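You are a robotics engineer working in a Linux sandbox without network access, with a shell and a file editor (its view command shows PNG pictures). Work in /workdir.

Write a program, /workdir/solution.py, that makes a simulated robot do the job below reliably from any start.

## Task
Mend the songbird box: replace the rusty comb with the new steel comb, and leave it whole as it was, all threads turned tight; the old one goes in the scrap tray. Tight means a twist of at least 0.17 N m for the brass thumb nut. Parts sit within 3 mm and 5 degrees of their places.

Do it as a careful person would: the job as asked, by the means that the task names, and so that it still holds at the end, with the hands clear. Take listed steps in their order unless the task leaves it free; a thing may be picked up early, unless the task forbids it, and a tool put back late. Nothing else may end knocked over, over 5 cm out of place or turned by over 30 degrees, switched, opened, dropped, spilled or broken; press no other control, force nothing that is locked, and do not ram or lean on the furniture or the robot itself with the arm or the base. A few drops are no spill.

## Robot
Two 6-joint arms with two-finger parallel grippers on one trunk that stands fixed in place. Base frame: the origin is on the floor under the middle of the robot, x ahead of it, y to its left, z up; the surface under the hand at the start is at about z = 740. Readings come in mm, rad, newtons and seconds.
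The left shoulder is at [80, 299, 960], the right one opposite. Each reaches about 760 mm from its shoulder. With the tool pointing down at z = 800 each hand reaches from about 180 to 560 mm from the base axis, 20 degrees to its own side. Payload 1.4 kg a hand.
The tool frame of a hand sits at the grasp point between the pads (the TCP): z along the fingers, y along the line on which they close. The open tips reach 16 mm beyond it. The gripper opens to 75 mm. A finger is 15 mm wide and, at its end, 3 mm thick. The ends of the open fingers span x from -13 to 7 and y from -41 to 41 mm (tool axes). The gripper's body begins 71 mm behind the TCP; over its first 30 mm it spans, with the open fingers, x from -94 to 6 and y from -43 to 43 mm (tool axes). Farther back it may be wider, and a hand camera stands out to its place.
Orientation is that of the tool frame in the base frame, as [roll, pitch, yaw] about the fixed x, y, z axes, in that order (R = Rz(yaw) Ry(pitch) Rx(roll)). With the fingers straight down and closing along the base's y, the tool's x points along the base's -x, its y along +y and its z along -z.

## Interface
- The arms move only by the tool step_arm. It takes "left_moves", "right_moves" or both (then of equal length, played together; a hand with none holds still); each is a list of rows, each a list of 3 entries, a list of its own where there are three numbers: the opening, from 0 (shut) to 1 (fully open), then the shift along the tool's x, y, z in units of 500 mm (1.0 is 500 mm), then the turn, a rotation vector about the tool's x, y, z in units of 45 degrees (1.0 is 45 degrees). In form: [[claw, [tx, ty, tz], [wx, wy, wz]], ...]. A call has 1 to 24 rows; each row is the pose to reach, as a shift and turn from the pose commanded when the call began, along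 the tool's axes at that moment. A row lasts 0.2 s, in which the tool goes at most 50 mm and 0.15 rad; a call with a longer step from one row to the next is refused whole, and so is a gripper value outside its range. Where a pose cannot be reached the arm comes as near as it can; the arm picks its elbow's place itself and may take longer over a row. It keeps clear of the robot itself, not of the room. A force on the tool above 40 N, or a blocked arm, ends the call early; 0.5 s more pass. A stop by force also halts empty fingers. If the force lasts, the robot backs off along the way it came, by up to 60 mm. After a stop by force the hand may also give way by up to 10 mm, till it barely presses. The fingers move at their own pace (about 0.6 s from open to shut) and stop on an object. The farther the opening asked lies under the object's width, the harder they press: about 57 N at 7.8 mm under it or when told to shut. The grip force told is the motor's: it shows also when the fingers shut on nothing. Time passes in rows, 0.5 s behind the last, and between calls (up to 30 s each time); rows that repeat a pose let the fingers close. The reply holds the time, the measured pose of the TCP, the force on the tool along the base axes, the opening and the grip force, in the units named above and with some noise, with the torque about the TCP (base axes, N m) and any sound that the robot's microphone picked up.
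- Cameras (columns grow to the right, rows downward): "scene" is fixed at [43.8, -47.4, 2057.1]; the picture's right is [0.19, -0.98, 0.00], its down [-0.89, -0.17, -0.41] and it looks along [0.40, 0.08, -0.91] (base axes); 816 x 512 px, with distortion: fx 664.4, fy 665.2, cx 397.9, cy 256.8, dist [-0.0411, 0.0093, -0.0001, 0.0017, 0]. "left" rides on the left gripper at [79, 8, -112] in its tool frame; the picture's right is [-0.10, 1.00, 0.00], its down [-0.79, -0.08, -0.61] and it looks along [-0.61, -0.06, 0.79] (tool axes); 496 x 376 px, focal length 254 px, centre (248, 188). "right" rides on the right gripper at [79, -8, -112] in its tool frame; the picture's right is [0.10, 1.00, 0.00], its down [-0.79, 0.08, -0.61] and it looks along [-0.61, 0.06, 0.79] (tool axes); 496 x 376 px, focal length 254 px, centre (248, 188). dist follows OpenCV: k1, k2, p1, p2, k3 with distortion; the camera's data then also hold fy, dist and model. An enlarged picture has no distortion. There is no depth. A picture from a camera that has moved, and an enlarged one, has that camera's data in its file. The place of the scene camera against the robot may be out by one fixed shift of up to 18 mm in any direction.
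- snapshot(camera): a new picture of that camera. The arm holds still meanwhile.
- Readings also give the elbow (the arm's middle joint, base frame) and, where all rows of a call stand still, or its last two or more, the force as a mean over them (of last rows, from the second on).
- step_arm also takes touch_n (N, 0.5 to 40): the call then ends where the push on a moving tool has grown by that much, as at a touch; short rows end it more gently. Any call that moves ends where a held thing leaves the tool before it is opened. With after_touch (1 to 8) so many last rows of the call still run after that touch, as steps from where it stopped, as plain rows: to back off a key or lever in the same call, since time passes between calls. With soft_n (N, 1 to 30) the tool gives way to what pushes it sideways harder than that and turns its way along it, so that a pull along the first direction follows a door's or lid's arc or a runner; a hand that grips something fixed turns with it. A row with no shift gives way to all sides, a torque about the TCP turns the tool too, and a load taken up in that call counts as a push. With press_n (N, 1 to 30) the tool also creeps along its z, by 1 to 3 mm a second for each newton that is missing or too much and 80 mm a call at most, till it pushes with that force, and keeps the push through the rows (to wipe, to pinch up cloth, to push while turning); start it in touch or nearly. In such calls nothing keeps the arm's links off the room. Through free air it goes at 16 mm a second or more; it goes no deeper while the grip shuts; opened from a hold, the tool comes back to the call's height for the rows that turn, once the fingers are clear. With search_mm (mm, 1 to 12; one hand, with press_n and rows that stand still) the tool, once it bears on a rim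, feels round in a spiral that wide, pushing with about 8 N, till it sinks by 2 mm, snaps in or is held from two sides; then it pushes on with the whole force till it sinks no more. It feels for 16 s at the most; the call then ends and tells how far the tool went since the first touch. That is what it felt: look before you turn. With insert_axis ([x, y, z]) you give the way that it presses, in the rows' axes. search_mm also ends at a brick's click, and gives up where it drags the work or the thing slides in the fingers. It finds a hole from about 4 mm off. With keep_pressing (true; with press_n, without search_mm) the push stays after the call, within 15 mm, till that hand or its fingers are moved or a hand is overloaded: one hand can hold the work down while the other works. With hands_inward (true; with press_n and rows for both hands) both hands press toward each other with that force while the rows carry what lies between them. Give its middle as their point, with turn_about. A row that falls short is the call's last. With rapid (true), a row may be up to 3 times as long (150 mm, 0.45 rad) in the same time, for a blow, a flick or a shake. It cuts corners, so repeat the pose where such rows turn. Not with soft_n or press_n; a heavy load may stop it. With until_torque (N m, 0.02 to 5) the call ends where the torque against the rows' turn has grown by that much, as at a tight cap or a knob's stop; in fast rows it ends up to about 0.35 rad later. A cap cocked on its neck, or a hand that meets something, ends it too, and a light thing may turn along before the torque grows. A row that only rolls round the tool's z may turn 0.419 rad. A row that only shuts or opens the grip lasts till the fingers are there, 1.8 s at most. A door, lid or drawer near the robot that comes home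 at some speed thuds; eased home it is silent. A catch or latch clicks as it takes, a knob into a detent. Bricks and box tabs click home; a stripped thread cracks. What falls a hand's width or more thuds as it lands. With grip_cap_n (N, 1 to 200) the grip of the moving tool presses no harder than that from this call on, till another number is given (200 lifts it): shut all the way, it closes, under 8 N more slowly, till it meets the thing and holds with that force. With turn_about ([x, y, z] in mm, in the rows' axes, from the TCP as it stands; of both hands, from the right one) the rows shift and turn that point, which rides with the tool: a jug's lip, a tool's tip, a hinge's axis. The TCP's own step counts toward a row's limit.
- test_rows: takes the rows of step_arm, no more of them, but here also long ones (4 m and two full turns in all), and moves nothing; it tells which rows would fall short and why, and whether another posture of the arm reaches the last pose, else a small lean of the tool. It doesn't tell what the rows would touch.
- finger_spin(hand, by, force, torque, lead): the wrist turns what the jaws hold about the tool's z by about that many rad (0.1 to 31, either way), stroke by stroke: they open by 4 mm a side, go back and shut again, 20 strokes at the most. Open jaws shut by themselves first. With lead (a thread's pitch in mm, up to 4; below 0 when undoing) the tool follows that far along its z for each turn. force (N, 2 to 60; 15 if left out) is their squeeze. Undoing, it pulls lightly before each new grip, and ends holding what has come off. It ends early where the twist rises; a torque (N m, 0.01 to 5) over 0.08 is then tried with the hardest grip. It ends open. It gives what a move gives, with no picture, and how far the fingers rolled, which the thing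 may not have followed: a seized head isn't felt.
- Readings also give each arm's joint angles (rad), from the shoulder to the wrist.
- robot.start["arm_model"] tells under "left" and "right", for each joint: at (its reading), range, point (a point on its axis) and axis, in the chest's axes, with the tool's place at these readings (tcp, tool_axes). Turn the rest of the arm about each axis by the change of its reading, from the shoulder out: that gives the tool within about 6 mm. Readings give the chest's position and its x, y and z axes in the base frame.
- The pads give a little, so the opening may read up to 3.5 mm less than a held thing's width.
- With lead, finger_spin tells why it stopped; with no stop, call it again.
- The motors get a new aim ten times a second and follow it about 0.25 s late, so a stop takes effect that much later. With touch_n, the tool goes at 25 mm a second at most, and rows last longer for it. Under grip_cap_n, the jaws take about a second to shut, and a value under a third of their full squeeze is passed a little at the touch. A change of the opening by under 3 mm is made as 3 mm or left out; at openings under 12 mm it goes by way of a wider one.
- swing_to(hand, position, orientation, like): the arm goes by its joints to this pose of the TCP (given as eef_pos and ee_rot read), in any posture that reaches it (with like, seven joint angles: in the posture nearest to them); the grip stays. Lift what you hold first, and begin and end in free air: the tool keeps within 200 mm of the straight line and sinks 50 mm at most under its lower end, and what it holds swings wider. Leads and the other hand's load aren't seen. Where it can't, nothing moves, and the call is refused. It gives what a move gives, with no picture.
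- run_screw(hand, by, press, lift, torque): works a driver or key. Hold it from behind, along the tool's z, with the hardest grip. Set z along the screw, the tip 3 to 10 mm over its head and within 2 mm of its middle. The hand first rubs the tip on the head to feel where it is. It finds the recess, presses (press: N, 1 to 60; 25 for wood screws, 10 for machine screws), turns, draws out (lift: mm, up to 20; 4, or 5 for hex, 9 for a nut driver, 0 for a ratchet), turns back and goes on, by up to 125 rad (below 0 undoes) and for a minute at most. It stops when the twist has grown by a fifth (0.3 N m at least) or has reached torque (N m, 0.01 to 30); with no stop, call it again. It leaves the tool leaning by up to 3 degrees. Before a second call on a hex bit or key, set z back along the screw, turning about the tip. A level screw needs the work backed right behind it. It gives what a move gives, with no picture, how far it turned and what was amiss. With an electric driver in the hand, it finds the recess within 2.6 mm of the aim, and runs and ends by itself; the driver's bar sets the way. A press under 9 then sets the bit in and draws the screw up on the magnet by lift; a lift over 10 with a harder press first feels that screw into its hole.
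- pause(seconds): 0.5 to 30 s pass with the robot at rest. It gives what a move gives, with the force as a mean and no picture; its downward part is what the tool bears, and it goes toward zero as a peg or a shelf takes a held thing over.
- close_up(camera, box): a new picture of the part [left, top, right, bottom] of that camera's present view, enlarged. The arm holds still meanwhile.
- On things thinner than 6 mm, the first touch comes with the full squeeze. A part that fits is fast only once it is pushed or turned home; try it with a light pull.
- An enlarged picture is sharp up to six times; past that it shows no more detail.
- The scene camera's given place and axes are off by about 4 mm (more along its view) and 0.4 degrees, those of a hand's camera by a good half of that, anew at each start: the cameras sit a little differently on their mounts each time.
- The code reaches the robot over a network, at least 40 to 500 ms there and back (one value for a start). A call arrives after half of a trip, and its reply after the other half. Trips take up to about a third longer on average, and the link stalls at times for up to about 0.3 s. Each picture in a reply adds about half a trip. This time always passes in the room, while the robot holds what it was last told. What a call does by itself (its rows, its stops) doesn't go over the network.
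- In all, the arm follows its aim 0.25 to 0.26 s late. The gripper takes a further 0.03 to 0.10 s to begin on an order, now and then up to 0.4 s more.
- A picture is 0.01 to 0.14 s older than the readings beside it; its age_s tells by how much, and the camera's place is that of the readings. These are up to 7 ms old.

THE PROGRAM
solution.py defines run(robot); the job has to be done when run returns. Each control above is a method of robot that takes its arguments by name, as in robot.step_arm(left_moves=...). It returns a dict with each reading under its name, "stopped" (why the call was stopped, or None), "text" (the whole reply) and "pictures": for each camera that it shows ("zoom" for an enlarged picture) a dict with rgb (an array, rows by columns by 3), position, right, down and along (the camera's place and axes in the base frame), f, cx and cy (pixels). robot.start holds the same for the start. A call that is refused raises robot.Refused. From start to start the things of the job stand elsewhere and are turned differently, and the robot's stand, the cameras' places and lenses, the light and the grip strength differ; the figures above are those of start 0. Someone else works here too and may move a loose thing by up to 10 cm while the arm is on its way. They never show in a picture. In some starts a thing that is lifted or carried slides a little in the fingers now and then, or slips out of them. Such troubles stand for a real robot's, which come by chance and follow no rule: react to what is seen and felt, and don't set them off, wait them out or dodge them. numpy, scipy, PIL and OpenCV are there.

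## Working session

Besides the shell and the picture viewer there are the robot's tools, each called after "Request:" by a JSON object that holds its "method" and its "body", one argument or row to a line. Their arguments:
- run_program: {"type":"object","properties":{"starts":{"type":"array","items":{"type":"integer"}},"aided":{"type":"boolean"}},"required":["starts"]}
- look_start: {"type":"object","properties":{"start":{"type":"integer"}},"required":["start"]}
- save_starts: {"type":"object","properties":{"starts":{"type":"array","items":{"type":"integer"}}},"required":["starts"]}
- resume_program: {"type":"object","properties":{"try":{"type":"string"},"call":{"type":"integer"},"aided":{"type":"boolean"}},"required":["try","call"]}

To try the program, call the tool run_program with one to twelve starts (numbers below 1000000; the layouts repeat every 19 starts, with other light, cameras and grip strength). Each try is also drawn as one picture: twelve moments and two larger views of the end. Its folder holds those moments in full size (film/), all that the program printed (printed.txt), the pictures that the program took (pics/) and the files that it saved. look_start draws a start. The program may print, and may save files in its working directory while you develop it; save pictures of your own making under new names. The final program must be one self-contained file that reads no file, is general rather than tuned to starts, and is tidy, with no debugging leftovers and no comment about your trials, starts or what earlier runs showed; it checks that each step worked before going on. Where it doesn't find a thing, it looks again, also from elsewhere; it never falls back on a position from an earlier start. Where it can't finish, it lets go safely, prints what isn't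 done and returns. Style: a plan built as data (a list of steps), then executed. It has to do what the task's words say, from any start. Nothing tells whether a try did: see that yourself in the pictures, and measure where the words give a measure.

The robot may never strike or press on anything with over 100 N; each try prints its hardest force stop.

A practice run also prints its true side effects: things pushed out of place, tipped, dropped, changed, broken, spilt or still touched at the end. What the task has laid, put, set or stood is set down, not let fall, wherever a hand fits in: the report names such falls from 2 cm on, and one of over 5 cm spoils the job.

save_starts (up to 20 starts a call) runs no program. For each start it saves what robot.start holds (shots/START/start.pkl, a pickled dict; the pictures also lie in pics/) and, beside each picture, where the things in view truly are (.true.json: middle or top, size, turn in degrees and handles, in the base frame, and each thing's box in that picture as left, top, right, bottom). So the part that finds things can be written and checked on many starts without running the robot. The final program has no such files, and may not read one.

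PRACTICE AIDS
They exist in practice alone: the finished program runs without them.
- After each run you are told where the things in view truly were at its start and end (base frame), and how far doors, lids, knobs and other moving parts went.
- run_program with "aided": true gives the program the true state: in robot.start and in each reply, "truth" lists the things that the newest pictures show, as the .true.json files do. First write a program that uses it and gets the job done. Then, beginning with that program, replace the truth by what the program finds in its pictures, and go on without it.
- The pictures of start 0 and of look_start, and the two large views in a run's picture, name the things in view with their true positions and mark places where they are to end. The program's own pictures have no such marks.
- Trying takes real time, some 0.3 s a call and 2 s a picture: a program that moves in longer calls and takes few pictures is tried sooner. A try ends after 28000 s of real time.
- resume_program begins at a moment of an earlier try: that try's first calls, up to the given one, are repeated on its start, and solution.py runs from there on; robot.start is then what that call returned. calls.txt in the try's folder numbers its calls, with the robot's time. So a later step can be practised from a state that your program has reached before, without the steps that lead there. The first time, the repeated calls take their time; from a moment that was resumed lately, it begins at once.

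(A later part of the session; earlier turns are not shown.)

```bash
cd /workdir && ls && wc -l src/* && cat dev.sh build.sh
```

```text
barfit.py
birdfit.py
build.sh
cal1.pkl
cal1.py
cal2.py
dev.py
dev.sh
dimfit.py
domefit.py
dv.py
e3.py
e4.py
e5.py
e6.py
e7.py
exp1.py
exp2.py
fing.py
fing2.py
fits.py
inner.py
kin.py
lastpics.py
mont.py
old
pics
reach.py
reach2.py
reach3.py
reach4.py
runs
shots
solution.py
src
start0
sub.py
summ.py
t1.py
t2.py
t3.py
t4.py
t5.py
t6.py
t7.py
t8.py
t9.py
v
   89 src/a_geom.py
  331 src/b_vis.py
  255 src/c_hand.py
  101 src/d_parts.py
  102 src/e_bench.py
  223 src/f_look.py
  177 src/g_handle.py
  241 src/h_fit.py
  137 src/y_plan.py
  101 src/z_dev.py
 1757 total
# sh dev.sh [RESUME tuple] [until]
cd /workdir; cat src/[a-y]_*.py src/z_dev.py > solution.py; echo "def run(robot): dev_run(robot,PLAN,${1:-None},${2:-None})" >> solution.py; python -c "import ast;ast.parse(open('solution.py').read())"
cd /workdir; cat src/[a-y]_*.py | grep -v '#dev$' > solution.py; python -c "import ast;ast.parse(open('solution.py').read())"
```

```bash
cd /workdir && cat src/a_geom.py src/b_vis.py
```

```text
import contextlib
import itertools
import re

import cv2
import numpy as np
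from scipy.spatial import ConvexHull
from scipy.spatial.transform import Rotation

DEG = np.pi / 180


# ---------------------------------------------------------------- poses

def rot(vector):
    return Rotation.from_rotvec(vector).as_matrix()


def rotvec(matrix):
    return Rotation.from_matrix(matrix[:3, :3]).as_rotvec()


def pose(position=(0, 0, 0), axes=None):
    T = np.eye(4)
    T[:3, 3] = position
    if axes is not None:
        T[:3, :3] = axes
    return T


def inv(T):
    return pose(-T[:3, :3].T @ T[:3, 3], T[:3, :3].T)


def apply(T, points):
    return np.asarray(points, float) @ T[:3, :3].T + T[:3, 3]


def nudge(x):
    """The pose for a shift x[:3] and a rotation vector x[3:]."""
    return pose(x[:3], rot(x[3:]))


def as_nudge(T):
    return np.r_[T[:3, 3], rotvec(T)]


def level(x, y, z, yaw=0.0):
    return pose((x, y, z), rot([0, 0, yaw * DEG]))


def heading(T):
    return np.arctan2(T[1, 0] - T[0, 1], T[0, 0] + T[1, 1]) / DEG


def lean(T):
    return np.arccos(np.clip(T[2, 2], -1, 1)) / DEG


def wrap(degrees, period=360.0):
    return (degrees + period / 2) % period - period / 2


def raised(T, height):
    return pose((0, 0, height)) @ T


def tool(position=(0, 0, 0), yaw=0.0, pitch=0.0):
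    """A hand that faces along yaw, its fingers swung forward from straight down by pitch."""
    return pose(position, rot([0, 0, yaw * DEG]) @ rot([0, -pitch * DEG, 0]) @ np.diag([-1.0, 1, -1]))


def unit(v):
    return v / np.linalg.norm(v, axis=-1, keepdims=True)


def spread(shift, turn):
    """Covariance of a pose from its errors in mm and degrees, one number or one per axis each."""
    return np.diag(np.r_[np.broadcast_to(shift, 3), np.broadcast_to(turn, 3) * DEG] ** 2 + 1e-12)


def adjoint(T):
    """Carries a small nudge from the frame T into the frame that T is given in."""
    A = np.zeros((6, 6))
    A[:3, :3] = A[3:, 3:] = T[:3, :3]
    A[:3, 3:] = np.cross(T[:3, 3], T[:3, :3].T).T
    return A


# ---------------------------------------------------------------- shapes

def line(a, b, step):
    a, b = np.asarray(a, float), np.asarray(b, float)
    n = max(2, int(np.linalg.norm(b - a) / step))
    share = (np.arange(n)[:, None] + 0.5) / n
    return a + share * (b - a), np.tile(unit(b - a), (n, 1))


class Solid:
    """A convex body. It hides what lies behind it and shows no edges."""

    skin = 0.12

    def __init__(self, corners):
        self.corners = np.asarray(corners, float)
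        self.planes = np.unique(np.round(ConvexHull(self.corners).equations, 6), axis=0)

    def edges(self, eye, step):
        return []

    def hides(self, eye, points):
        start = self.planes[:, :3] @ eye + self.planes[:, 3] + self.skin
        slope = (points - eye) @ self.planes[:, :3].T
        with np.errstate(divide="ignore", invalid="ignore"):
            t = -start / slope
        enter = np.where(slope < 0, t, 0).max(axis=1)
        leave = np.where(slope >= 0, t, 1).min(axis=1)
        return enter < np.minimum(leave, 1)


class Block(Solid):
    """A cuboid from the corner low to the corner high; with rounded edges only its outline shows."""

    def __init__(self, low, high, rounding=0.0):
        self.low, self.high = np.array(low, float) + rounding, np.array(high, float) - rounding
        self.rounding = rounding
        corners = [[(self.low, self.high)[(k >> i) & 1][i] for i in range(3)] for k in range(8)]
        if rounding:
            ways = unit(np.array([w for w in np.ndindex(3, 3, 3) if w != (1, 1, 1)]) - 1.0)
            corners = [c + rounding * w for c in np.array(corners) for w in ways]
        super().__init__(corners)

    def edges(self, eye, step):
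        found, ends = [], (self.low, self.high)
        for i, j, k in ((0, 1, 2), (1, 2, 0), (2, 0, 1)):
            for u, v in np.ndindex(2, 2):
                a = np.zeros(3)
                a[i], a[j], a[k] = self.low[i], ends[u][j], ends[v][k]
                b = a.copy()
                b[i] = self.high[i]
                facing = [(eye[m] - a[m]) * (2 * s - 1) > self.rounding for m, s in ((j, u), (k, v))]
                if not any(facing) or (self.rounding and all(facing)) or b[i] - a[i] < 1:
                    continue
                out = unit(np.cross(b - a, eye - a))
                out *= self.rounding * np.sign(out[j] * (2 * u - 1) + out[k] * (2 * v - 1))
                found.append(line(a + out, b + out, step))
        return found


class Circle:
    """A level circular edge, such as the rim of a hole."""

    def __init__(self, x, y, z, radius):
        self.centre, self.radius = np.array([x, y, z], float), radius
        self.corners = self.edges(None, radius / 2)[0][0]

    def edges(self, eye, step):
        a = np.linspace(0, 2 * np.pi, max(12, int(2 * np.pi * self.radius / step)), endpoint=False)
        out = np.c_[np.cos(a), np.sin(a), 0 * a]
        return [(self.centre + self.radius * out, np.cross([0, 0, 1], out))]

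    def hides(self, eye, points):
        return np.zeros(len(points), bool)


class Drum(Solid):
    """An upright cylinder; rims tells which of its foot and top show as edges."""

    def __init__(self, x, y, foot, top, radius, rims=(True, True), sides=True):
        self.rims = [Circle(x, y, z, radius) for z in (foot, top)]
        self.shown, self.sides, self.radius = rims, sides, radius
        super().__init__(np.vstack([rim.edges(None, radius / 5)[0][0] for rim in self.rims]))

    def edges(self, eye, step):
        found = [rim.edges(eye, step)[0] for rim, shown in zip(self.rims, self.shown) if shown]
        away = (eye - self.rims[0].centre)[:2]
        distance = np.linalg.norm(away)
        if self.sides and distance > 1.5 * self.radius:
            for sign in (-1, 1):
                a = np.arctan2(away[1], away[0]) + sign * np.arccos(self.radius / distance)
                out = self.radius * np.array([np.cos(a), np.sin(a), 0])
                found.append(line(self.rims[0].centre + out, self.rims[1].centre + out, step))
        return found


class Ball(Solid):
    """A ball of radius 1 round the origin."""

    skin = 0.0

    def __init__(self):
        super().__init__(unit(np.array([w for w in np.ndindex(3, 3, 3) if w != (1, 1, 1)]) - 1.0))

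    def edges(self, eye, step):
        near = 1 / np.linalg.norm(eye)
        points, along = Circle(0, 0, near, np.sqrt(1 - near ** 2)).edges(eye, step)[0]
        axes = Rotation.align_vectors([eye], [[0, 0, 1]])[0].as_matrix()
        return [(points @ axes.T, along @ axes.T)]


class Placed:
    """A piece of a shape, stretched by scale and then put at T."""

    def __init__(self, piece, T, scale=(1, 1, 1)):
        self.piece, self.map, self.scale = piece, T @ np.diag([*scale, 1.0]), np.mean(scale)
        self.back = np.linalg.inv(self.map)
        self.corners = apply(self.map, piece.corners)

    def edges(self, eye, step):
        return [(apply(self.map, points), unit(along @ self.map[:3, :3].T))
                for points, along in self.piece.edges(apply(self.back, eye), step / self.scale)]

    def hides(self, eye, points):
        return self.piece.hides(apply(self.back, eye), apply(self.back, points))


class Lines:
    """Straight edges given by their ends."""

    def __init__(self, *ends):
        self.ends = np.array(ends, float)
        self.corners = self.ends.reshape(-1, 3)

    def edges(self, eye, step):
        return [line(a, b, step) for a, b in self.ends]

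    def hides(self, eye, points):
        return np.zeros(len(points), bool)


# ---------------------------------------------------------------- pictures

class View:
    """One picture; mount is the camera's pose in the frame that things are located in."""

    def __init__(self, picture, mount, blockers=()):
        self.rgb, self.mount = picture["rgb"], mount
        self.f, self.centre = float(picture["f"]), np.array([picture["cx"], picture["cy"]]) - 0.5
        self.tone = np.log(cv2.GaussianBlur(self.rgb.astype(np.float32), (0, 0), 0.7) + 12)
        self.free, self.cache = np.ones(self.rgb.shape[:2], np.uint8), {}
        self.blank(blockers)

    def blank(self, bodies):
        """Leaves out what these convex bodies, given by their corners, cover."""
        free = np.ones_like(self.free)
        for corners in bodies:
            cv2.fillConvexPoly(free, cv2.convexHull(np.int32(self.pixels(corners))), 0)
        self.free &= cv2.erode(free, np.ones((7, 7), np.uint8), borderValue=0)

    def reduced(self, factor):
        """The same view with pixels that are larger by a whole factor."""
        rows, columns = np.array(self.free.shape) // factor
        shrink = lambda image: cv2.resize(np.float32(image[:rows * factor, :columns * factor]), (columns, rows),
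                                          interpolation=cv2.INTER_AREA)
        cx, cy = (self.centre + 0.5) / factor
        view = View(dict(rgb=shrink(self.rgb), f=self.f / factor, cx=cx, cy=cy), self.mount)
        view.free &= shrink(self.free) > 0.9
        return view

    def pixels(self, points):
        local = apply(inv(self.mount), points)
        return local[..., :2] / np.maximum(local[..., 2:], 1) * self.f + self.centre

    @staticmethod
    def read(image, pixels):
        flat = np.float32(pixels).reshape(-1, pixels.shape[-2], 2)
        out = cv2.remap(image, flat, None, cv2.INTER_LINEAR, borderMode=cv2.BORDER_CONSTANT)
        return out.reshape(pixels.shape[:-1] + image.shape[2:])

    def shows(self, pixels):
        return self.read(self.free * np.float32(1), pixels) > 0.99

    def flow(self, blur):
        """Edge direction as a doubled angle, of length 1 at a clear edge and near 0 in clutter."""
        if 0 not in self.cache:
            gx, gy = (cv2.Sobel(self.tone, cv2.CV_32F, i, 1 - i) / 8 for i in (1, 0))
            xx, yy, xy = (cv2.GaussianBlur((a * b).sum(2), (0, 0), 0.8) for a, b in ((gx, gx), (gy, gy), (gx, gy)))
            self.grain = np.sqrt(np.percentile((xx + yy)[self.free > 0], 35)) if self.free.any() else 1.0
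            scale = self.free / (xx + yy + (2.5 * self.grain) ** 2 + 1e-4)
            self.cache[0] = np.float32(np.dstack([(xx - yy) * scale, 2 * xy * scale]))
        if blur not in self.cache:
            self.cache[blur] = cv2.GaussianBlur(self.cache[0], (0, 0), blur) * np.float32(max(1, blur / 1.6))
        return self.cache[blur]


class Marks:
    """Points on the edges of a shape that a view would show, were the shape at T."""

    def __init__(self, view, shape, T, others, gap, whole=False):
        self.view = view
        eye = apply(inv(T), view.mount[:3, 3])
        middle = np.vstack([part.corners for part in shape]).mean(axis=0)
        step = gap * np.linalg.norm(eye - middle) / view.f
        edges = [edge for part in shape for edge in part.edges(eye, step)]
        points, along = (np.vstack([edge[i] for edge in edges]) for i in (0, 1))
        edge_of = np.concatenate([np.full(len(edge[0]), i) for i, edge in enumerate(edges)])
        keep = np.ones(len(points), bool)
        for other, place in [(shape, T), *others]:
            to_other = inv(place) @ T
            for part in other:
                keep &= ~part.hides(apply(to_other, eye), apply(to_other, points))
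        pixels = view.pixels(apply(T, points))
        way = view.pixels(apply(T, points + 0.1 * step * along)) - pixels
        keep &= (whole or view.shows(pixels)) & (np.linalg.norm(way, axis=1) > 0.02 * gap)
        self.points, self.edge_of, self.way = points[keep], edge_of[keep], unit(way[keep])
        self.normal = self.way[:, ::-1] * [-1, 1]

    def agreement(self, moved, blur):
        """How well edges in the picture run under each point, for sets of the points in the camera's frame."""
        pixels = moved[..., :2] / np.maximum(moved[..., 2:], 1) * self.view.f + self.view.centre
        flow, (nx, ny) = self.view.read(self.view.flow(blur), pixels), np.float32(self.normal.T)
        return flow[..., 0] * (nx * nx - ny * ny) + flow[..., 1] * (2 * nx * ny)

    def support(self, T, nudges, blur):
        """The summed agreement for each nudge of T."""
        local = inv(self.view.mount) @ T
        axes, shifts = np.float32(local[:3, :3] @ rot(nudges[:, 3:])), np.float32(apply(local, nudges[:, :3]))
        return self.agreement(np.float32(self.points) @ axes.transpose(0, 2, 1) + shifts[:, None], blur).sum(axis=1)

    def likeness(self, T, shifts, blur):
        """A score for each shift of T that is high only where the edges of all directions agree."""
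        local = inv(self.view.mount) @ T
        moved = np.float32(apply(local, self.points)) + np.float32(shifts @ local[:3, :3].T)[:, None]
        weights = np.float32(self.way @ [[1, 0.7, 0, -0.7], [0, 0.7, 1, 0.7]]) ** 6
        means = self.agreement(moved, blur) @ weights / (weights.sum(axis=0) + 1)
        shares = np.sqrt(weights.sum(axis=0) + 1e-6)
        return np.log(np.maximum(means, 0.03)) @ shares / shares.sum()

    def measure(self, T, reach):
        """The way to the nearest clear edge across each point, its weight, and its slope by a nudge of T."""
        view = self.view
        view.flow(0)
        pixels = view.pixels(apply(T, self.points))
        across = np.arange(-reach - 2, reach + 2.01, 0.5)
        grid = pixels[:, None] + across[:, None] * self.normal[:, None]
        profile = sum(view.read(view.tone, grid + k * self.way[:, None]) for k in (-1.5, 0, 1.5)) / 3
        free = view.shows(grid)
        slope = (profile[:, 2:] - profile[:, :-2]) * (free[:, 2:] & free[:, :-2])[..., None]
        joined = (self.edge_of[1:] == self.edge_of[:-1]) & ((self.way[1:] * self.way[:-1]).sum(1) > 0.98)
        pooled, count = slope.copy(), np.ones(len(slope))
        for here, there in ((slice(1, None), slice(None, -1)), (slice(None, -1), slice(1, None))):
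            pooled[here] += slope[there] * joined[:, None, None]
            count[here] += joined
        strength = np.linalg.norm(pooled, axis=2) / count[:, None]
        before, here, after = strength[:, :-2], strength[:, 1:-1], strength[:, 2:]
        clear = here ** 2 / (here ** 2 + (1.5 * view.grain) ** 2 + 4e-5)
        merit = ((here > before) & (here >= after)) * clear * here ** 0.3 * np.exp(-(across[2:-2] / reach) ** 2)
        at = np.arange(len(merit)), merit.argmax(axis=1)
        bend = np.minimum(before[at] - 2 * here[at] + after[at], -1e-9)
        offset = across[2:-2][at[1]] + np.clip(0.25 * (before[at] - after[at]) / bend, -0.5, 0.5)
        weight = clear[at] ** 2 * (merit[at] > 0)
        rates = [((view.pixels(apply(T @ nudge(1e-4 * e), self.points)) - pixels) * self.normal).sum(1) * 1e4
                 for e in np.eye(6)]
        return offset, weight, np.array(rates).T


class Fit:
    """A shape laid onto the edges in some views, from the guess T with covariance cov (in the shape's axes)."""

    def __init__(self, views, shape, T, cov, others=(), search=True):
        self.views, self.shape, self.others = views, shape, others
        self.guess, self.prior = T, np.linalg.inv(cov)
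        self.T, self.cov, self.score, self.share, self.count = T, cov, 0.0, 0.0, 0
        starts = self.search(cov) if search else [T]
        results = [result for result in map(self.refine, starts) if result]
        if results:
            self.score, self.share, self.count, self.T, self.cov = max(results, key=lambda result: result[0])
        self.merit = (self.score + 0.25 * self.count) / (self.count + 30)

    def marks(self, T, gap):
        found = [Marks(view, self.shape, T, self.others, gap) for view in self.views]
        return [marks for marks in found if len(marks.points) > 2]

    def search(self, cov):
        """A few distinct poses with good support, by sampling round the guess ever more finely."""
        marks = self.marks(self.guess, 5)
        if not marks:
            return []
        rates = np.vstack([m.measure(self.guess, 1)[2] for m in marks])
        metric = rates.T @ rates / len(rates)
        blur = float(np.clip(np.sqrt(np.trace(metric @ cov)) / 3, 1, 8))
        random = np.random.default_rng(0)
        pool = np.vstack([np.zeros(6), random.normal(size=(2500, 6)) @ np.linalg.cholesky(cov).T * 1.2])
        for last in (False, False, False, False, True):
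            value = sum(m.support(self.guess, pool, round(blur, 1)) for m in marks)
            value -= 0.002 * len(rates) * np.einsum("ni,ij,nj->n", pool, self.prior, pool)
            if last:
                break
            step = np.linalg.cholesky(np.linalg.inv(2 * self.prior + metric / (0.6 * blur) ** 2))
            best = self.distinct(pool, value, metric, 0.7 * blur, 24)
            pool = np.vstack([best, np.repeat(best, 50, axis=0) + random.normal(size=(50 * len(best), 6)) @ step.T])
            blur = max(1.0, blur * 0.62)
        return [self.guess @ nudge(x) for x in self.distinct(pool, value, metric, 2.0, 3)]

    @staticmethod
    def distinct(pool, value, metric, apart, count):
        pool, chosen = pool[np.argsort(-value)[:600]], []
        while len(pool) and len(chosen) < count:
            chosen.append(pool[0])
            pool = pool[np.einsum("ni,ij,nj->n", pool - pool[0], metric, pool - pool[0]) > apart ** 2]
        return np.array(chosen)

    def refine(self, T):
        for reach in (4, 3, 2, 2):
            marks = self.marks(T, 3)
            if not marks:
                return None
            offset, weight, rates = (np.concatenate(x) for x in zip(*(m.measure(T, reach) for m in marks)))
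            away, x = as_nudge(inv(self.guess) @ T), np.zeros(6)
            for _ in range(6):
                miss = offset - rates @ x
                w = 0.3 * weight / (1 + (miss / (0.35 * reach)) ** 2) ** 2
                info = rates.T @ (rates * w[:, None]) + self.prior
                x = np.linalg.solve(info, rates.T @ (w * offset) - self.prior @ away)
            T = T @ nudge(x)
        hits = (weight * np.exp(-(miss / 0.8) ** 2)).sum()
        away = as_nudge(inv(self.guess) @ T)
        return hits - 0.25 * len(miss) - 0.5 * away @ self.prior @ away, hits / len(miss), len(miss), T, np.linalg.inv(info)
```

```bash
cd /workdir && cat src/c_hand.py src/d_parts.py
```

```text
# ---------------------------------------------------------------- the arm

TABLE = 740.0
FULL_OPENING = 75.0
TIP = 15.5
JOINTS = [0, 1, 3, 4, 5, 6]
FINGER_EDGES = np.array([
    [(6.0, 2.6, 16), (5.8, 7.2, -9)], [(6.0, 8.9, -15), (5.6, 22.1, -46)], [(5.8, 0.4, 15.4), (5.8, 2, 15.4)],
    [(3.8, 0, 15), (-3.2, 0, 15)], [(-6.1, 0, 14), (-22.5, 0, -6)], [(-22.5, 0, -8), (-35.8, 0, -31)]])
FINGER_BODIES = [
    np.array([(6, 0, 15.4), (6, 2.6, 15.4), (-5, 0, 15), (-5, 2.6, 15), (6, 8, -12), (6, 0, -12), (-24, 0, -8),
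              (-24, 8, -12)]),
    np.array([(6, 8, -12), (6, 0, -12), (-23, 0, -7), (-62, 0, -75), (6, 0, -64), (6, 26, -52), (6, 26, -64),
              (-62, 26, -75)])]


def gripper_bodies(width):
    """Corners of convex bodies that cover what the hand's camera sees of its own gripper."""
    bodies = [(body + [0, width / 2, 0]) * [1, side, 1] for body in FINGER_BODIES for side in (-1, 1)]
    slide = [(x, width / 2 + y, z) for x in (7, -20) for y in (-37, 28) for z in (-61, -85)]
    rail = [(7, y, z) for y in (-47, 47) for z in (-70, -125)]
    return bodies + [np.array(slide), np.array(rail)]


def finger_outline(width):
    return [Lines(*[(ends + [0, width / 2, 0]) * [1, side, 1] for ends in FINGER_EDGES for side in (-1, 1)])]


class Trouble(Exception):
    """A step did not work."""


class Kinematics:
    def __init__(self, model, chest):
        self.at, self.limits = np.array(model["at"])[JOINTS], np.array(model["range"])[JOINTS]
        self.points = np.array(model["point"])[JOINTS] + chest
        self.axes = unit(np.array(model["axis"])[JOINTS])
        self.tool = pose(np.add(model["tcp"], chest), Rotation.from_matrix(np.transpose(model["tool_axes"])).as_matrix())
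        self.limits += [0.03, -0.03]
        self.limits[2, 0] = 0.25

    def forward(self, q):
        """The tool's pose, and its nudges (in its own axes) per radian of each joint."""
        T, points, axes = np.eye(4), [], []
        for point, axis, turn in zip(self.points, self.axes, rot(self.axes * (q - self.at)[:, None])):
            points.append(apply(T, point))
            axes.append(T[:3, :3] @ axis)
            T = T @ pose(point - turn @ point, turn)
        T, axes = T @ self.tool, np.array(axes)
        return T, np.hstack([np.cross(axes, T[:3, 3] - points) @ T[:3, :3], axes @ T[:3, :3]]).T

    def inverse(self, T, near=(0, 0.5, 1.3, 0.9, 1.57, 0)):
        """Joint angles for the pose T, and by how many mm they miss it."""
        q = np.array(near)
        scale = np.array([1, 1, 1, 200, 200, 200])
        for _ in range(40):
            now, rates = self.forward(q)
            miss, rates = as_nudge(inv(now) @ T) * scale, rates * scale[:, None]
            if np.linalg.norm(miss) < 0.05:
                break
            slope = rates.T @ miss
            rates = rates * ~((q <= self.limits[:, 0]) & (slope < 0) | (q >= self.limits[:, 1]) & (slope > 0))
            step = np.linalg.solve(rates.T @ rates + 25 * np.eye(6), rates.T @ miss)
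            if np.abs(step).max() < 1e-5:
                break
            q = np.clip(q + step * min(1, 0.4 / np.abs(step).max()), *self.limits.T)
        return q, np.linalg.norm(miss)

    def room(self, T):
        """Radians left to the nearest joint limit at the pose T; below zero where it is out of reach."""
        q, miss = self.inverse(T)
        gaps = np.minimum(q - self.limits[:, 0], self.limits[:, 1] - q) * [1, 1, 0.5, 1, 1, 1]
        return gaps.min() if miss < 0.3 else -miss / 200


class Calibration:
    """A Kalman filter for where the hand truly is beside its readings, and for the places of things.

    Each joint has an offset that varies smoothly with its angle and its load. What that leaves
    unexplained is a local error, which is forgotten as the hand moves away.
    """

    LOCAL = spread(0.9, 0.2)
    OWN = 36

    def __init__(self, kinematics):
        self.kinematics, self.places, self.slots = kinematics, {}, {}
        joint = np.array([[0.8, 1.5, 1.5, 1.5, 1.5, 4.0], [0.5, 1, 1, 1, 0.7, 0.4], [0.5, 1, 1, 1, 0.7, 0.4],
                          [0, 4, 8, 12, 8, 0]]).ravel() * DEG
        self.x = np.zeros(self.OWN)
        self.P = np.diag(np.r_[joint ** 2, np.diag(self.LOCAL), np.diag(spread((1.5, 3, 1.5), 0.3))])
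        self.last = None

    def place(self, name, T, cov):
        """Notes a thing at T and forgets what was known of it."""
        if name not in self.slots:
            self.slots[name] = slice(len(self.x), len(self.x) + 6)
            self.x, self.P = np.pad(self.x, (0, 6)), np.pad(self.P, (0, 6))
        slot, self.places[name] = self.slots[name], T
        self.P[slot], self.P[:, slot] = 0, 0
        self.P[slot, slot] = cov

    def loosen(self, name, cov):
        self.P[self.slots[name], self.slots[name]] += cov

    def features(self, q):
        T, rates = self.kinematics.forward(q)
        load = -T[2, :3] @ (rates[:3] + np.cross(rates[3:].T, [-40, 0, -120]).T) / 1000
        swing = q - [0.2, 0.5, 1.4, 1.0, 1.57, 0]
        terms = (np.ones(6), np.sin(swing), np.cos(swing) - 1, load - [0, 0.42, 0.3, 0.05, 0, 0])
        return T, rates, np.hstack([np.diag(term) for term in terms])

    def error(self, q):
        """The true pose of the hand in the frame of its reading."""
        T, _, features = self.features(q)
        return inv(T) @ self.kinematics.forward(q + features @ self.x[:24])[0] @ nudge(self.x[24:30] + self.x[30:36])

    def moved(self, reading):
        if self.last is not None:
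            step = as_nudge(inv(self.last) @ reading)
            keep = np.exp(-(np.linalg.norm(step[:3]) + 150 * np.linalg.norm(step[3:])) / 250)
            self.x[24:30] *= keep
            self.P[24:30] *= keep
            self.P[:, 24:30] *= keep
            self.P[24:30, 24:30] += (1 - keep ** 2) * self.LOCAL
        self.last = reading

    def expect(self, name, q, reading):
        """A thing's pose in the hand's frame, its covariance, and its slope by the filter's state."""
        T = inv(reading @ self.error(q)) @ self.places[name]
        _, rates, features = self.features(q)
        carry, H = adjoint(inv(T)), np.zeros((6, len(self.x)))
        H[:, :self.OWN] = -carry @ np.hstack([rates @ features, np.eye(6), np.eye(6)])
        H[:, self.slots[name]] = np.eye(6)
        return T, H @ self.P @ H.T + carry @ spread(0.15, 0.08) @ carry.T, H

    def learn(self, fit, H):
        """Takes over a fit that began from what expect gave."""
        gain = self.P @ H.T @ fit.prior
        self.x += gain @ as_nudge(inv(fit.guess) @ fit.T)
        self.P -= gain @ (np.linalg.inv(fit.prior) - fit.cov) @ gain.T
        for name, slot in self.slots.items():
            self.places[name] = self.places[name] @ nudge(self.x[slot])
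        self.x[self.OWN:] = 0


class Arm:
    """One arm, moved and measured in true coordinates."""

    def __init__(self, robot, side):
        self.robot, self.side = robot, side
        self.kinematics = Kinematics(robot.start["arm_model"][side], np.array(robot.start["chest position"]))
        self.calibration = Calibration(self.kinematics)
        self.take(robot.start)
        self.aim, self.opening = self.reading, self.width
        picture = robot.start["pictures"][side]
        self.mount = inv(self.reading) @ camera_pose(picture)
        self.f, self.middle = picture["f"], np.array(picture["rgb"].shape[1::-1]) / 2

    def take(self, reply):
        get = lambda name: reply[f"{self.side}_{name}"]
        self.reply, self.text, self.stopped = reply, reply["text"], reply["stopped"]
        self.reading = pose(get("eef_pos"), Rotation.from_euler("xyz", get("ee_rot")).as_matrix())
        self.q, self.width = np.array(get("joint angles"))[JOINTS], get("gripper_width")
        self.force = np.array(reply.get(f"{self.side}_mean force", get("contact_force")))
        self.torque = np.array(get("ft_torque"))
        self.calibration.moved(self.reading)

    @property
    def T(self):
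        return self.reading @ self.calibration.error(self.q)

    def as_read(self, T):
        """The reading at which the hand is truly at T."""
        reading = T @ inv(self.calibration.error(self.q))
        q = self.kinematics.inverse(reading)[0]
        q = self.kinematics.inverse(T @ inv(self.calibration.error(q)), q)[0]
        return T @ inv(self.calibration.error(q))

    def room(self, T):
        return self.kinematics.room(self.as_read(T))

    def reachable(self, aims):
        """The aims, each drawn back within the joints' ranges."""
        q, kept = self.q, []
        for aim in aims:
            q, miss = self.kinematics.inverse(aim, q)
            kept.append(aim if miss < 0.3 else self.kinematics.forward(q)[0])
        return kept

    def send(self, aims, openings=None, **options):
        """Plays the aims, one a row. After a stop or a pressing call the aim is where the hand is."""
        rows, aims = [], self.reachable(aims)
        for aim, self.opening in zip(aims, openings or [self.opening] * len(aims)):
            x = as_nudge(inv(self.aim) @ aim)
            rows.append([min(1.0, self.opening / FULL_OPENING), list(x[:3] / 500), list(x[3:] / (45 * DEG))])
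        self.take(self.robot.step_arm(**{f"{self.side}_moves": rows}, **options))
        row = re.search(r"stopped in row (\d+).*lies on the row's line", self.stopped or "")
        if row:
            start, end = [self.aim, *aims][int(row[1]) - 1:int(row[1]) + 1]
            scale = np.array([1, 1, 1, 100, 100, 100])
            way, got = (as_nudge(inv(start) @ T) for T in (end, self.reading))
            self.aim = start @ nudge(way * ((way * scale) @ (got * scale)) / max((way * scale) @ (way * scale), 1e-6))
        else:
            self.aim = self.reading if self.stopped or "out of reach" in self.text or "press_n" in options else aims[-1]

    def glide(self, goals, pace=30.0, rest=1, **options):
        """Runs straight through the goals (as read), pace mm a row."""
        aims, last = [], self.aim
        for goal in goals:
            x = as_nudge(inv(last) @ goal)
            n = int(max(np.linalg.norm(x[:3]) / pace, np.linalg.norm(x[3:]) / min(0.13, pace / 150))) + 1
            aims += [last @ nudge(x * (k + 1) / n) for k in range(n)]
            last = goal
        aims += [last] * rest
        for first in range(0, len(aims), 24):
            self.send(aims[first:first + 24], **options)
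            if self.stopped:
                break

    def go(self, *goals, **options):
        self.glide([self.as_read(goal) for goal in goals], **options)

    def settle(self, goal, within=0.6, tries=5):
        """Creeps to the goal against the joints' friction."""
        wanted = self.as_read(goal)
        for _ in range(tries):
            miss = as_nudge(inv(self.reading) @ wanted)
            if np.linalg.norm(miss[:3]) < within:
                break
            self.send([self.aim @ nudge(0.6 * miss)] * 2)

    def set_opening(self, width, **options):
        self.opening = width
        self.send([self.aim] * 3, **options)

    def view(self, box=None, bare=False):
        """A picture from the hand's camera, or an enlarged part of it, in the hand's frame."""
        if box is None:
            picture = self.robot.snapshot(camera=self.side)["pictures"][self.side]
        else:
            picture = self.robot.close_up(camera=self.side, box=[int(round(v)) for v in box])["pictures"]["zoom"]
        return View(picture, self.mount, () if bare else gripper_bodies(self.width))

    def close_up(self, point, radius):
        """An enlarged picture of what lies within radius of a point in the hand's frame."""
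        seen = apply(inv(self.mount), point)
        half = np.clip(radius * self.f / max(seen[2], 1), self.middle[1] / 6, self.middle[1]) * self.middle / self.middle[1]
        centre = np.clip(seen[:2] / max(seen[2], 1) * self.f + self.middle, half, 2 * self.middle - half)
        return self.view([*centre - half, *centre + half])


def camera_pose(picture):
    axes = np.transpose([picture["right"], picture["down"], picture["along"]])
    return pose(picture["position"], Rotation.from_matrix(axes).as_matrix())


# ---------------------------------------------------------------- the box and its parts
# Every frame has its origin under the middle of the thing. On the box, the label faces -x and the studs stand at +y.

def tipped(y, z, degrees):
    return pose((0, y, z), rot([degrees * DEG, 0, 0]))


def placed(shape, T):
    return [Placed(piece, T) for piece in shape]


STUD_X, STUD_Y, STUD_TOP, POST_TOP = 27.0, 56.0, 73.5, 121.0
THREAD_PITCH = 0.8
TIGHT, TIGHT_ENOUGH = 0.29, 0.21  # N m: the 0.17 asked for, with room for the error of the reading
DOWN = 2.0  # a nut that stands less high over its seat may be bearing on the bar
BASE = [Block((-64, -93, 0), (64, 93, 26), 5)]
POST = [Drum(0, 0, 33, POST_TOP, 3)]
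WORKS = [Block((-45.5, -74.7, 26), (45.5, 74.7, 33), 0.8), Block((-36, 5.6, 33.8), (36, 22.5, 50.7), 8.44),
         Drum(16.2, -47.3, 33, 46.8, 20, (False, True)), Drum(-26, -40, 33, 36.7, 13, (False, True)),
         Block((-38.8, 47, 33), (38.8, 65, 41)), *[Drum(x, STUD_Y, 41, 72.4, 2.55) for x in (-STUD_X, STUD_X)]]
TRAY_RIMS = [Lines(*[[(13 - a, y, z), (a - 13, y, z)] for y in (-b, b)], *[[(x, 13 - b, z), (x, b - 13, z)] for x in (-a, a)])
             for a, b, z in ((64.7, 54.6, 21.5), (60.8, 51, 0))]
TRAY_FLOOR = 4.0


class Thing:
    """A shape that looks the same when turned by symmetry degrees (0: by any); bulk lists the cuboids it fills."""

    def __init__(self, shape, symmetry, bulk=None):
        self.shape, self.symmetry = shape, symmetry
        self.corners = np.vstack([piece.corners for piece in shape])
        self.low, self.high = self.corners.min(axis=0), self.corners.max(axis=0)
        self.middle, self.radius = (self.low + self.high) / 2, np.linalg.norm(self.high - self.low) / 2
        self.bulk = bulk or [(self.low, self.high)]

    def gap(self, T, points):
        """The least distance from the points to the thing at T."""
        local = apply(inv(T), points)
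        return min(np.linalg.norm(local - np.clip(local, low, high), axis=1).min() for low, high in self.bulk)


class Part(Thing):
    """A part of the box.

    The pads take it at the height grip, the fingertips no lower than floor, and then read width. On the box the
    hand faces along yaw with pitch. Raised by free, it is off what it sits on; raised by entry, it begins to fit.
    """

    def __init__(self, shape, seat, grip, floor, width, yaw, pitch, entry, free, symmetry, squeeze=200, along=0):
        super().__init__(shape, symmetry)
        self.seat, self.grip, self.floor, self.width = pose(seat), grip, floor, width
        self.yaw, self.pitch, self.entry, self.free = yaw, pitch, entry, free
        self.squeeze, self.along = squeeze, along

    def grasp(self, yaw, pitch, bank=0.0, along=0.0):
        """The hand's pose in the part's frame; bank leans it towards one finger."""
        depth = TIP - (self.grip - self.floor - 5.8 * np.sin(pitch * DEG)) / np.cos(pitch * DEG)
        banked = level(0, 0, self.grip, yaw) @ pose((along, 0, 0), rot([bank * DEG, 0, 0]))
        return banked @ tool(pitch=pitch) @ pose((0, 0, -depth))


def holes(height):
    return [Circle(x, 0, height, 3.3) for x in (-STUD_X, STUD_X)]


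def nut(x):
    return Part([Drum(0, 0, 4, 14, 12.4), Drum(0, 0, 0, 4, 7), Circle(0, 0, 14, 2.75)], (x, STUD_Y, 63),
                grip=9, floor=2, width=23.3, yaw=0, pitch=13, entry=10.5, free=10.5, symmetry=0)


def comb(pitch, along):
    return Part([Block((-39, -9, 0), (39, 9, 13)), Block((-34.9, -32.4, 0.5), (34.9, -9, 3.4)), *holes(13)],
                (0, STUD_Y, 41), grip=9.5, floor=5, width=17, yaw=0, pitch=pitch, entry=32.5, free=32.5,
                symmetry=360, along=along)


PARTS = {
    "dome": Part([Drum(0, 0, 83, 94, 9), Circle(0, 0, 96, 7), Drum(0, 0, 0.4, 52, 38, (True, False))], (0, 0, 94),
                 grip=89, floor=82, width=17, yaw=0, pitch=27, entry=5, free=58, symmetry=0, squeeze=35),
    "bird": Part([Drum(0, 0, 0, 12.5, 9.5), Placed(Ball(), tipped(0.5, 24.9, -27), (8.6, 13.8, 8.3)),
                  Placed(Ball(), tipped(-11, 35.2, 0), (6.6, 6.6, 6.6)),
                  Placed(Block((-3.7, -5.6, -1), (3.7, 5.6, 1)), tipped(19.2, 18.4, -12))], (0, 0, 111),
                 grip=7, floor=1.5, width=17.8, yaw=-90, pitch=28, entry=10, free=10, symmetry=360),
    "cover": Part([Block((-53, -82, 0), (53, 82, 68)), Circle(0, 0, 73, 43.3), Circle(0, 0, 73, 39.4),
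                   Drum(0, 0, 68, 84, 16)], (0, 0, 26),
                  grip=78, floor=71, width=31, yaw=0, pitch=22, entry=35, free=95, symmetry=180),
    "near nut": nut(-STUD_X),
    "far nut": nut(STUD_X),
    "bar": Part([Block((-39, -8, 0), (39, 8, 9), 1), *holes(8.7)], (0, STUD_Y, 54),
                grip=6, floor=1.8, width=15, yaw=0, pitch=15, entry=19.5, free=19.5, symmetry=180),
    "rusty comb": comb(pitch=36, along=-20),
    "steel comb": comb(pitch=15, along=0),
}
THINGS = {
    "box": Thing(BASE + POST + WORKS, 180, [((-64, -93, 0), (64, 93, 26)), ((-45, -75, 0), (45, 75, 54)),
                                            ((-30, 53, 0), (30, 59, STUD_TOP)), ((-3, -3, 0), (3, 3, POST_TOP))]),
    "tray": Thing([*TRAY_RIMS, Solid(np.vstack([rim.corners for rim in TRAY_RIMS]))], 180),
    **PARTS,
}
```

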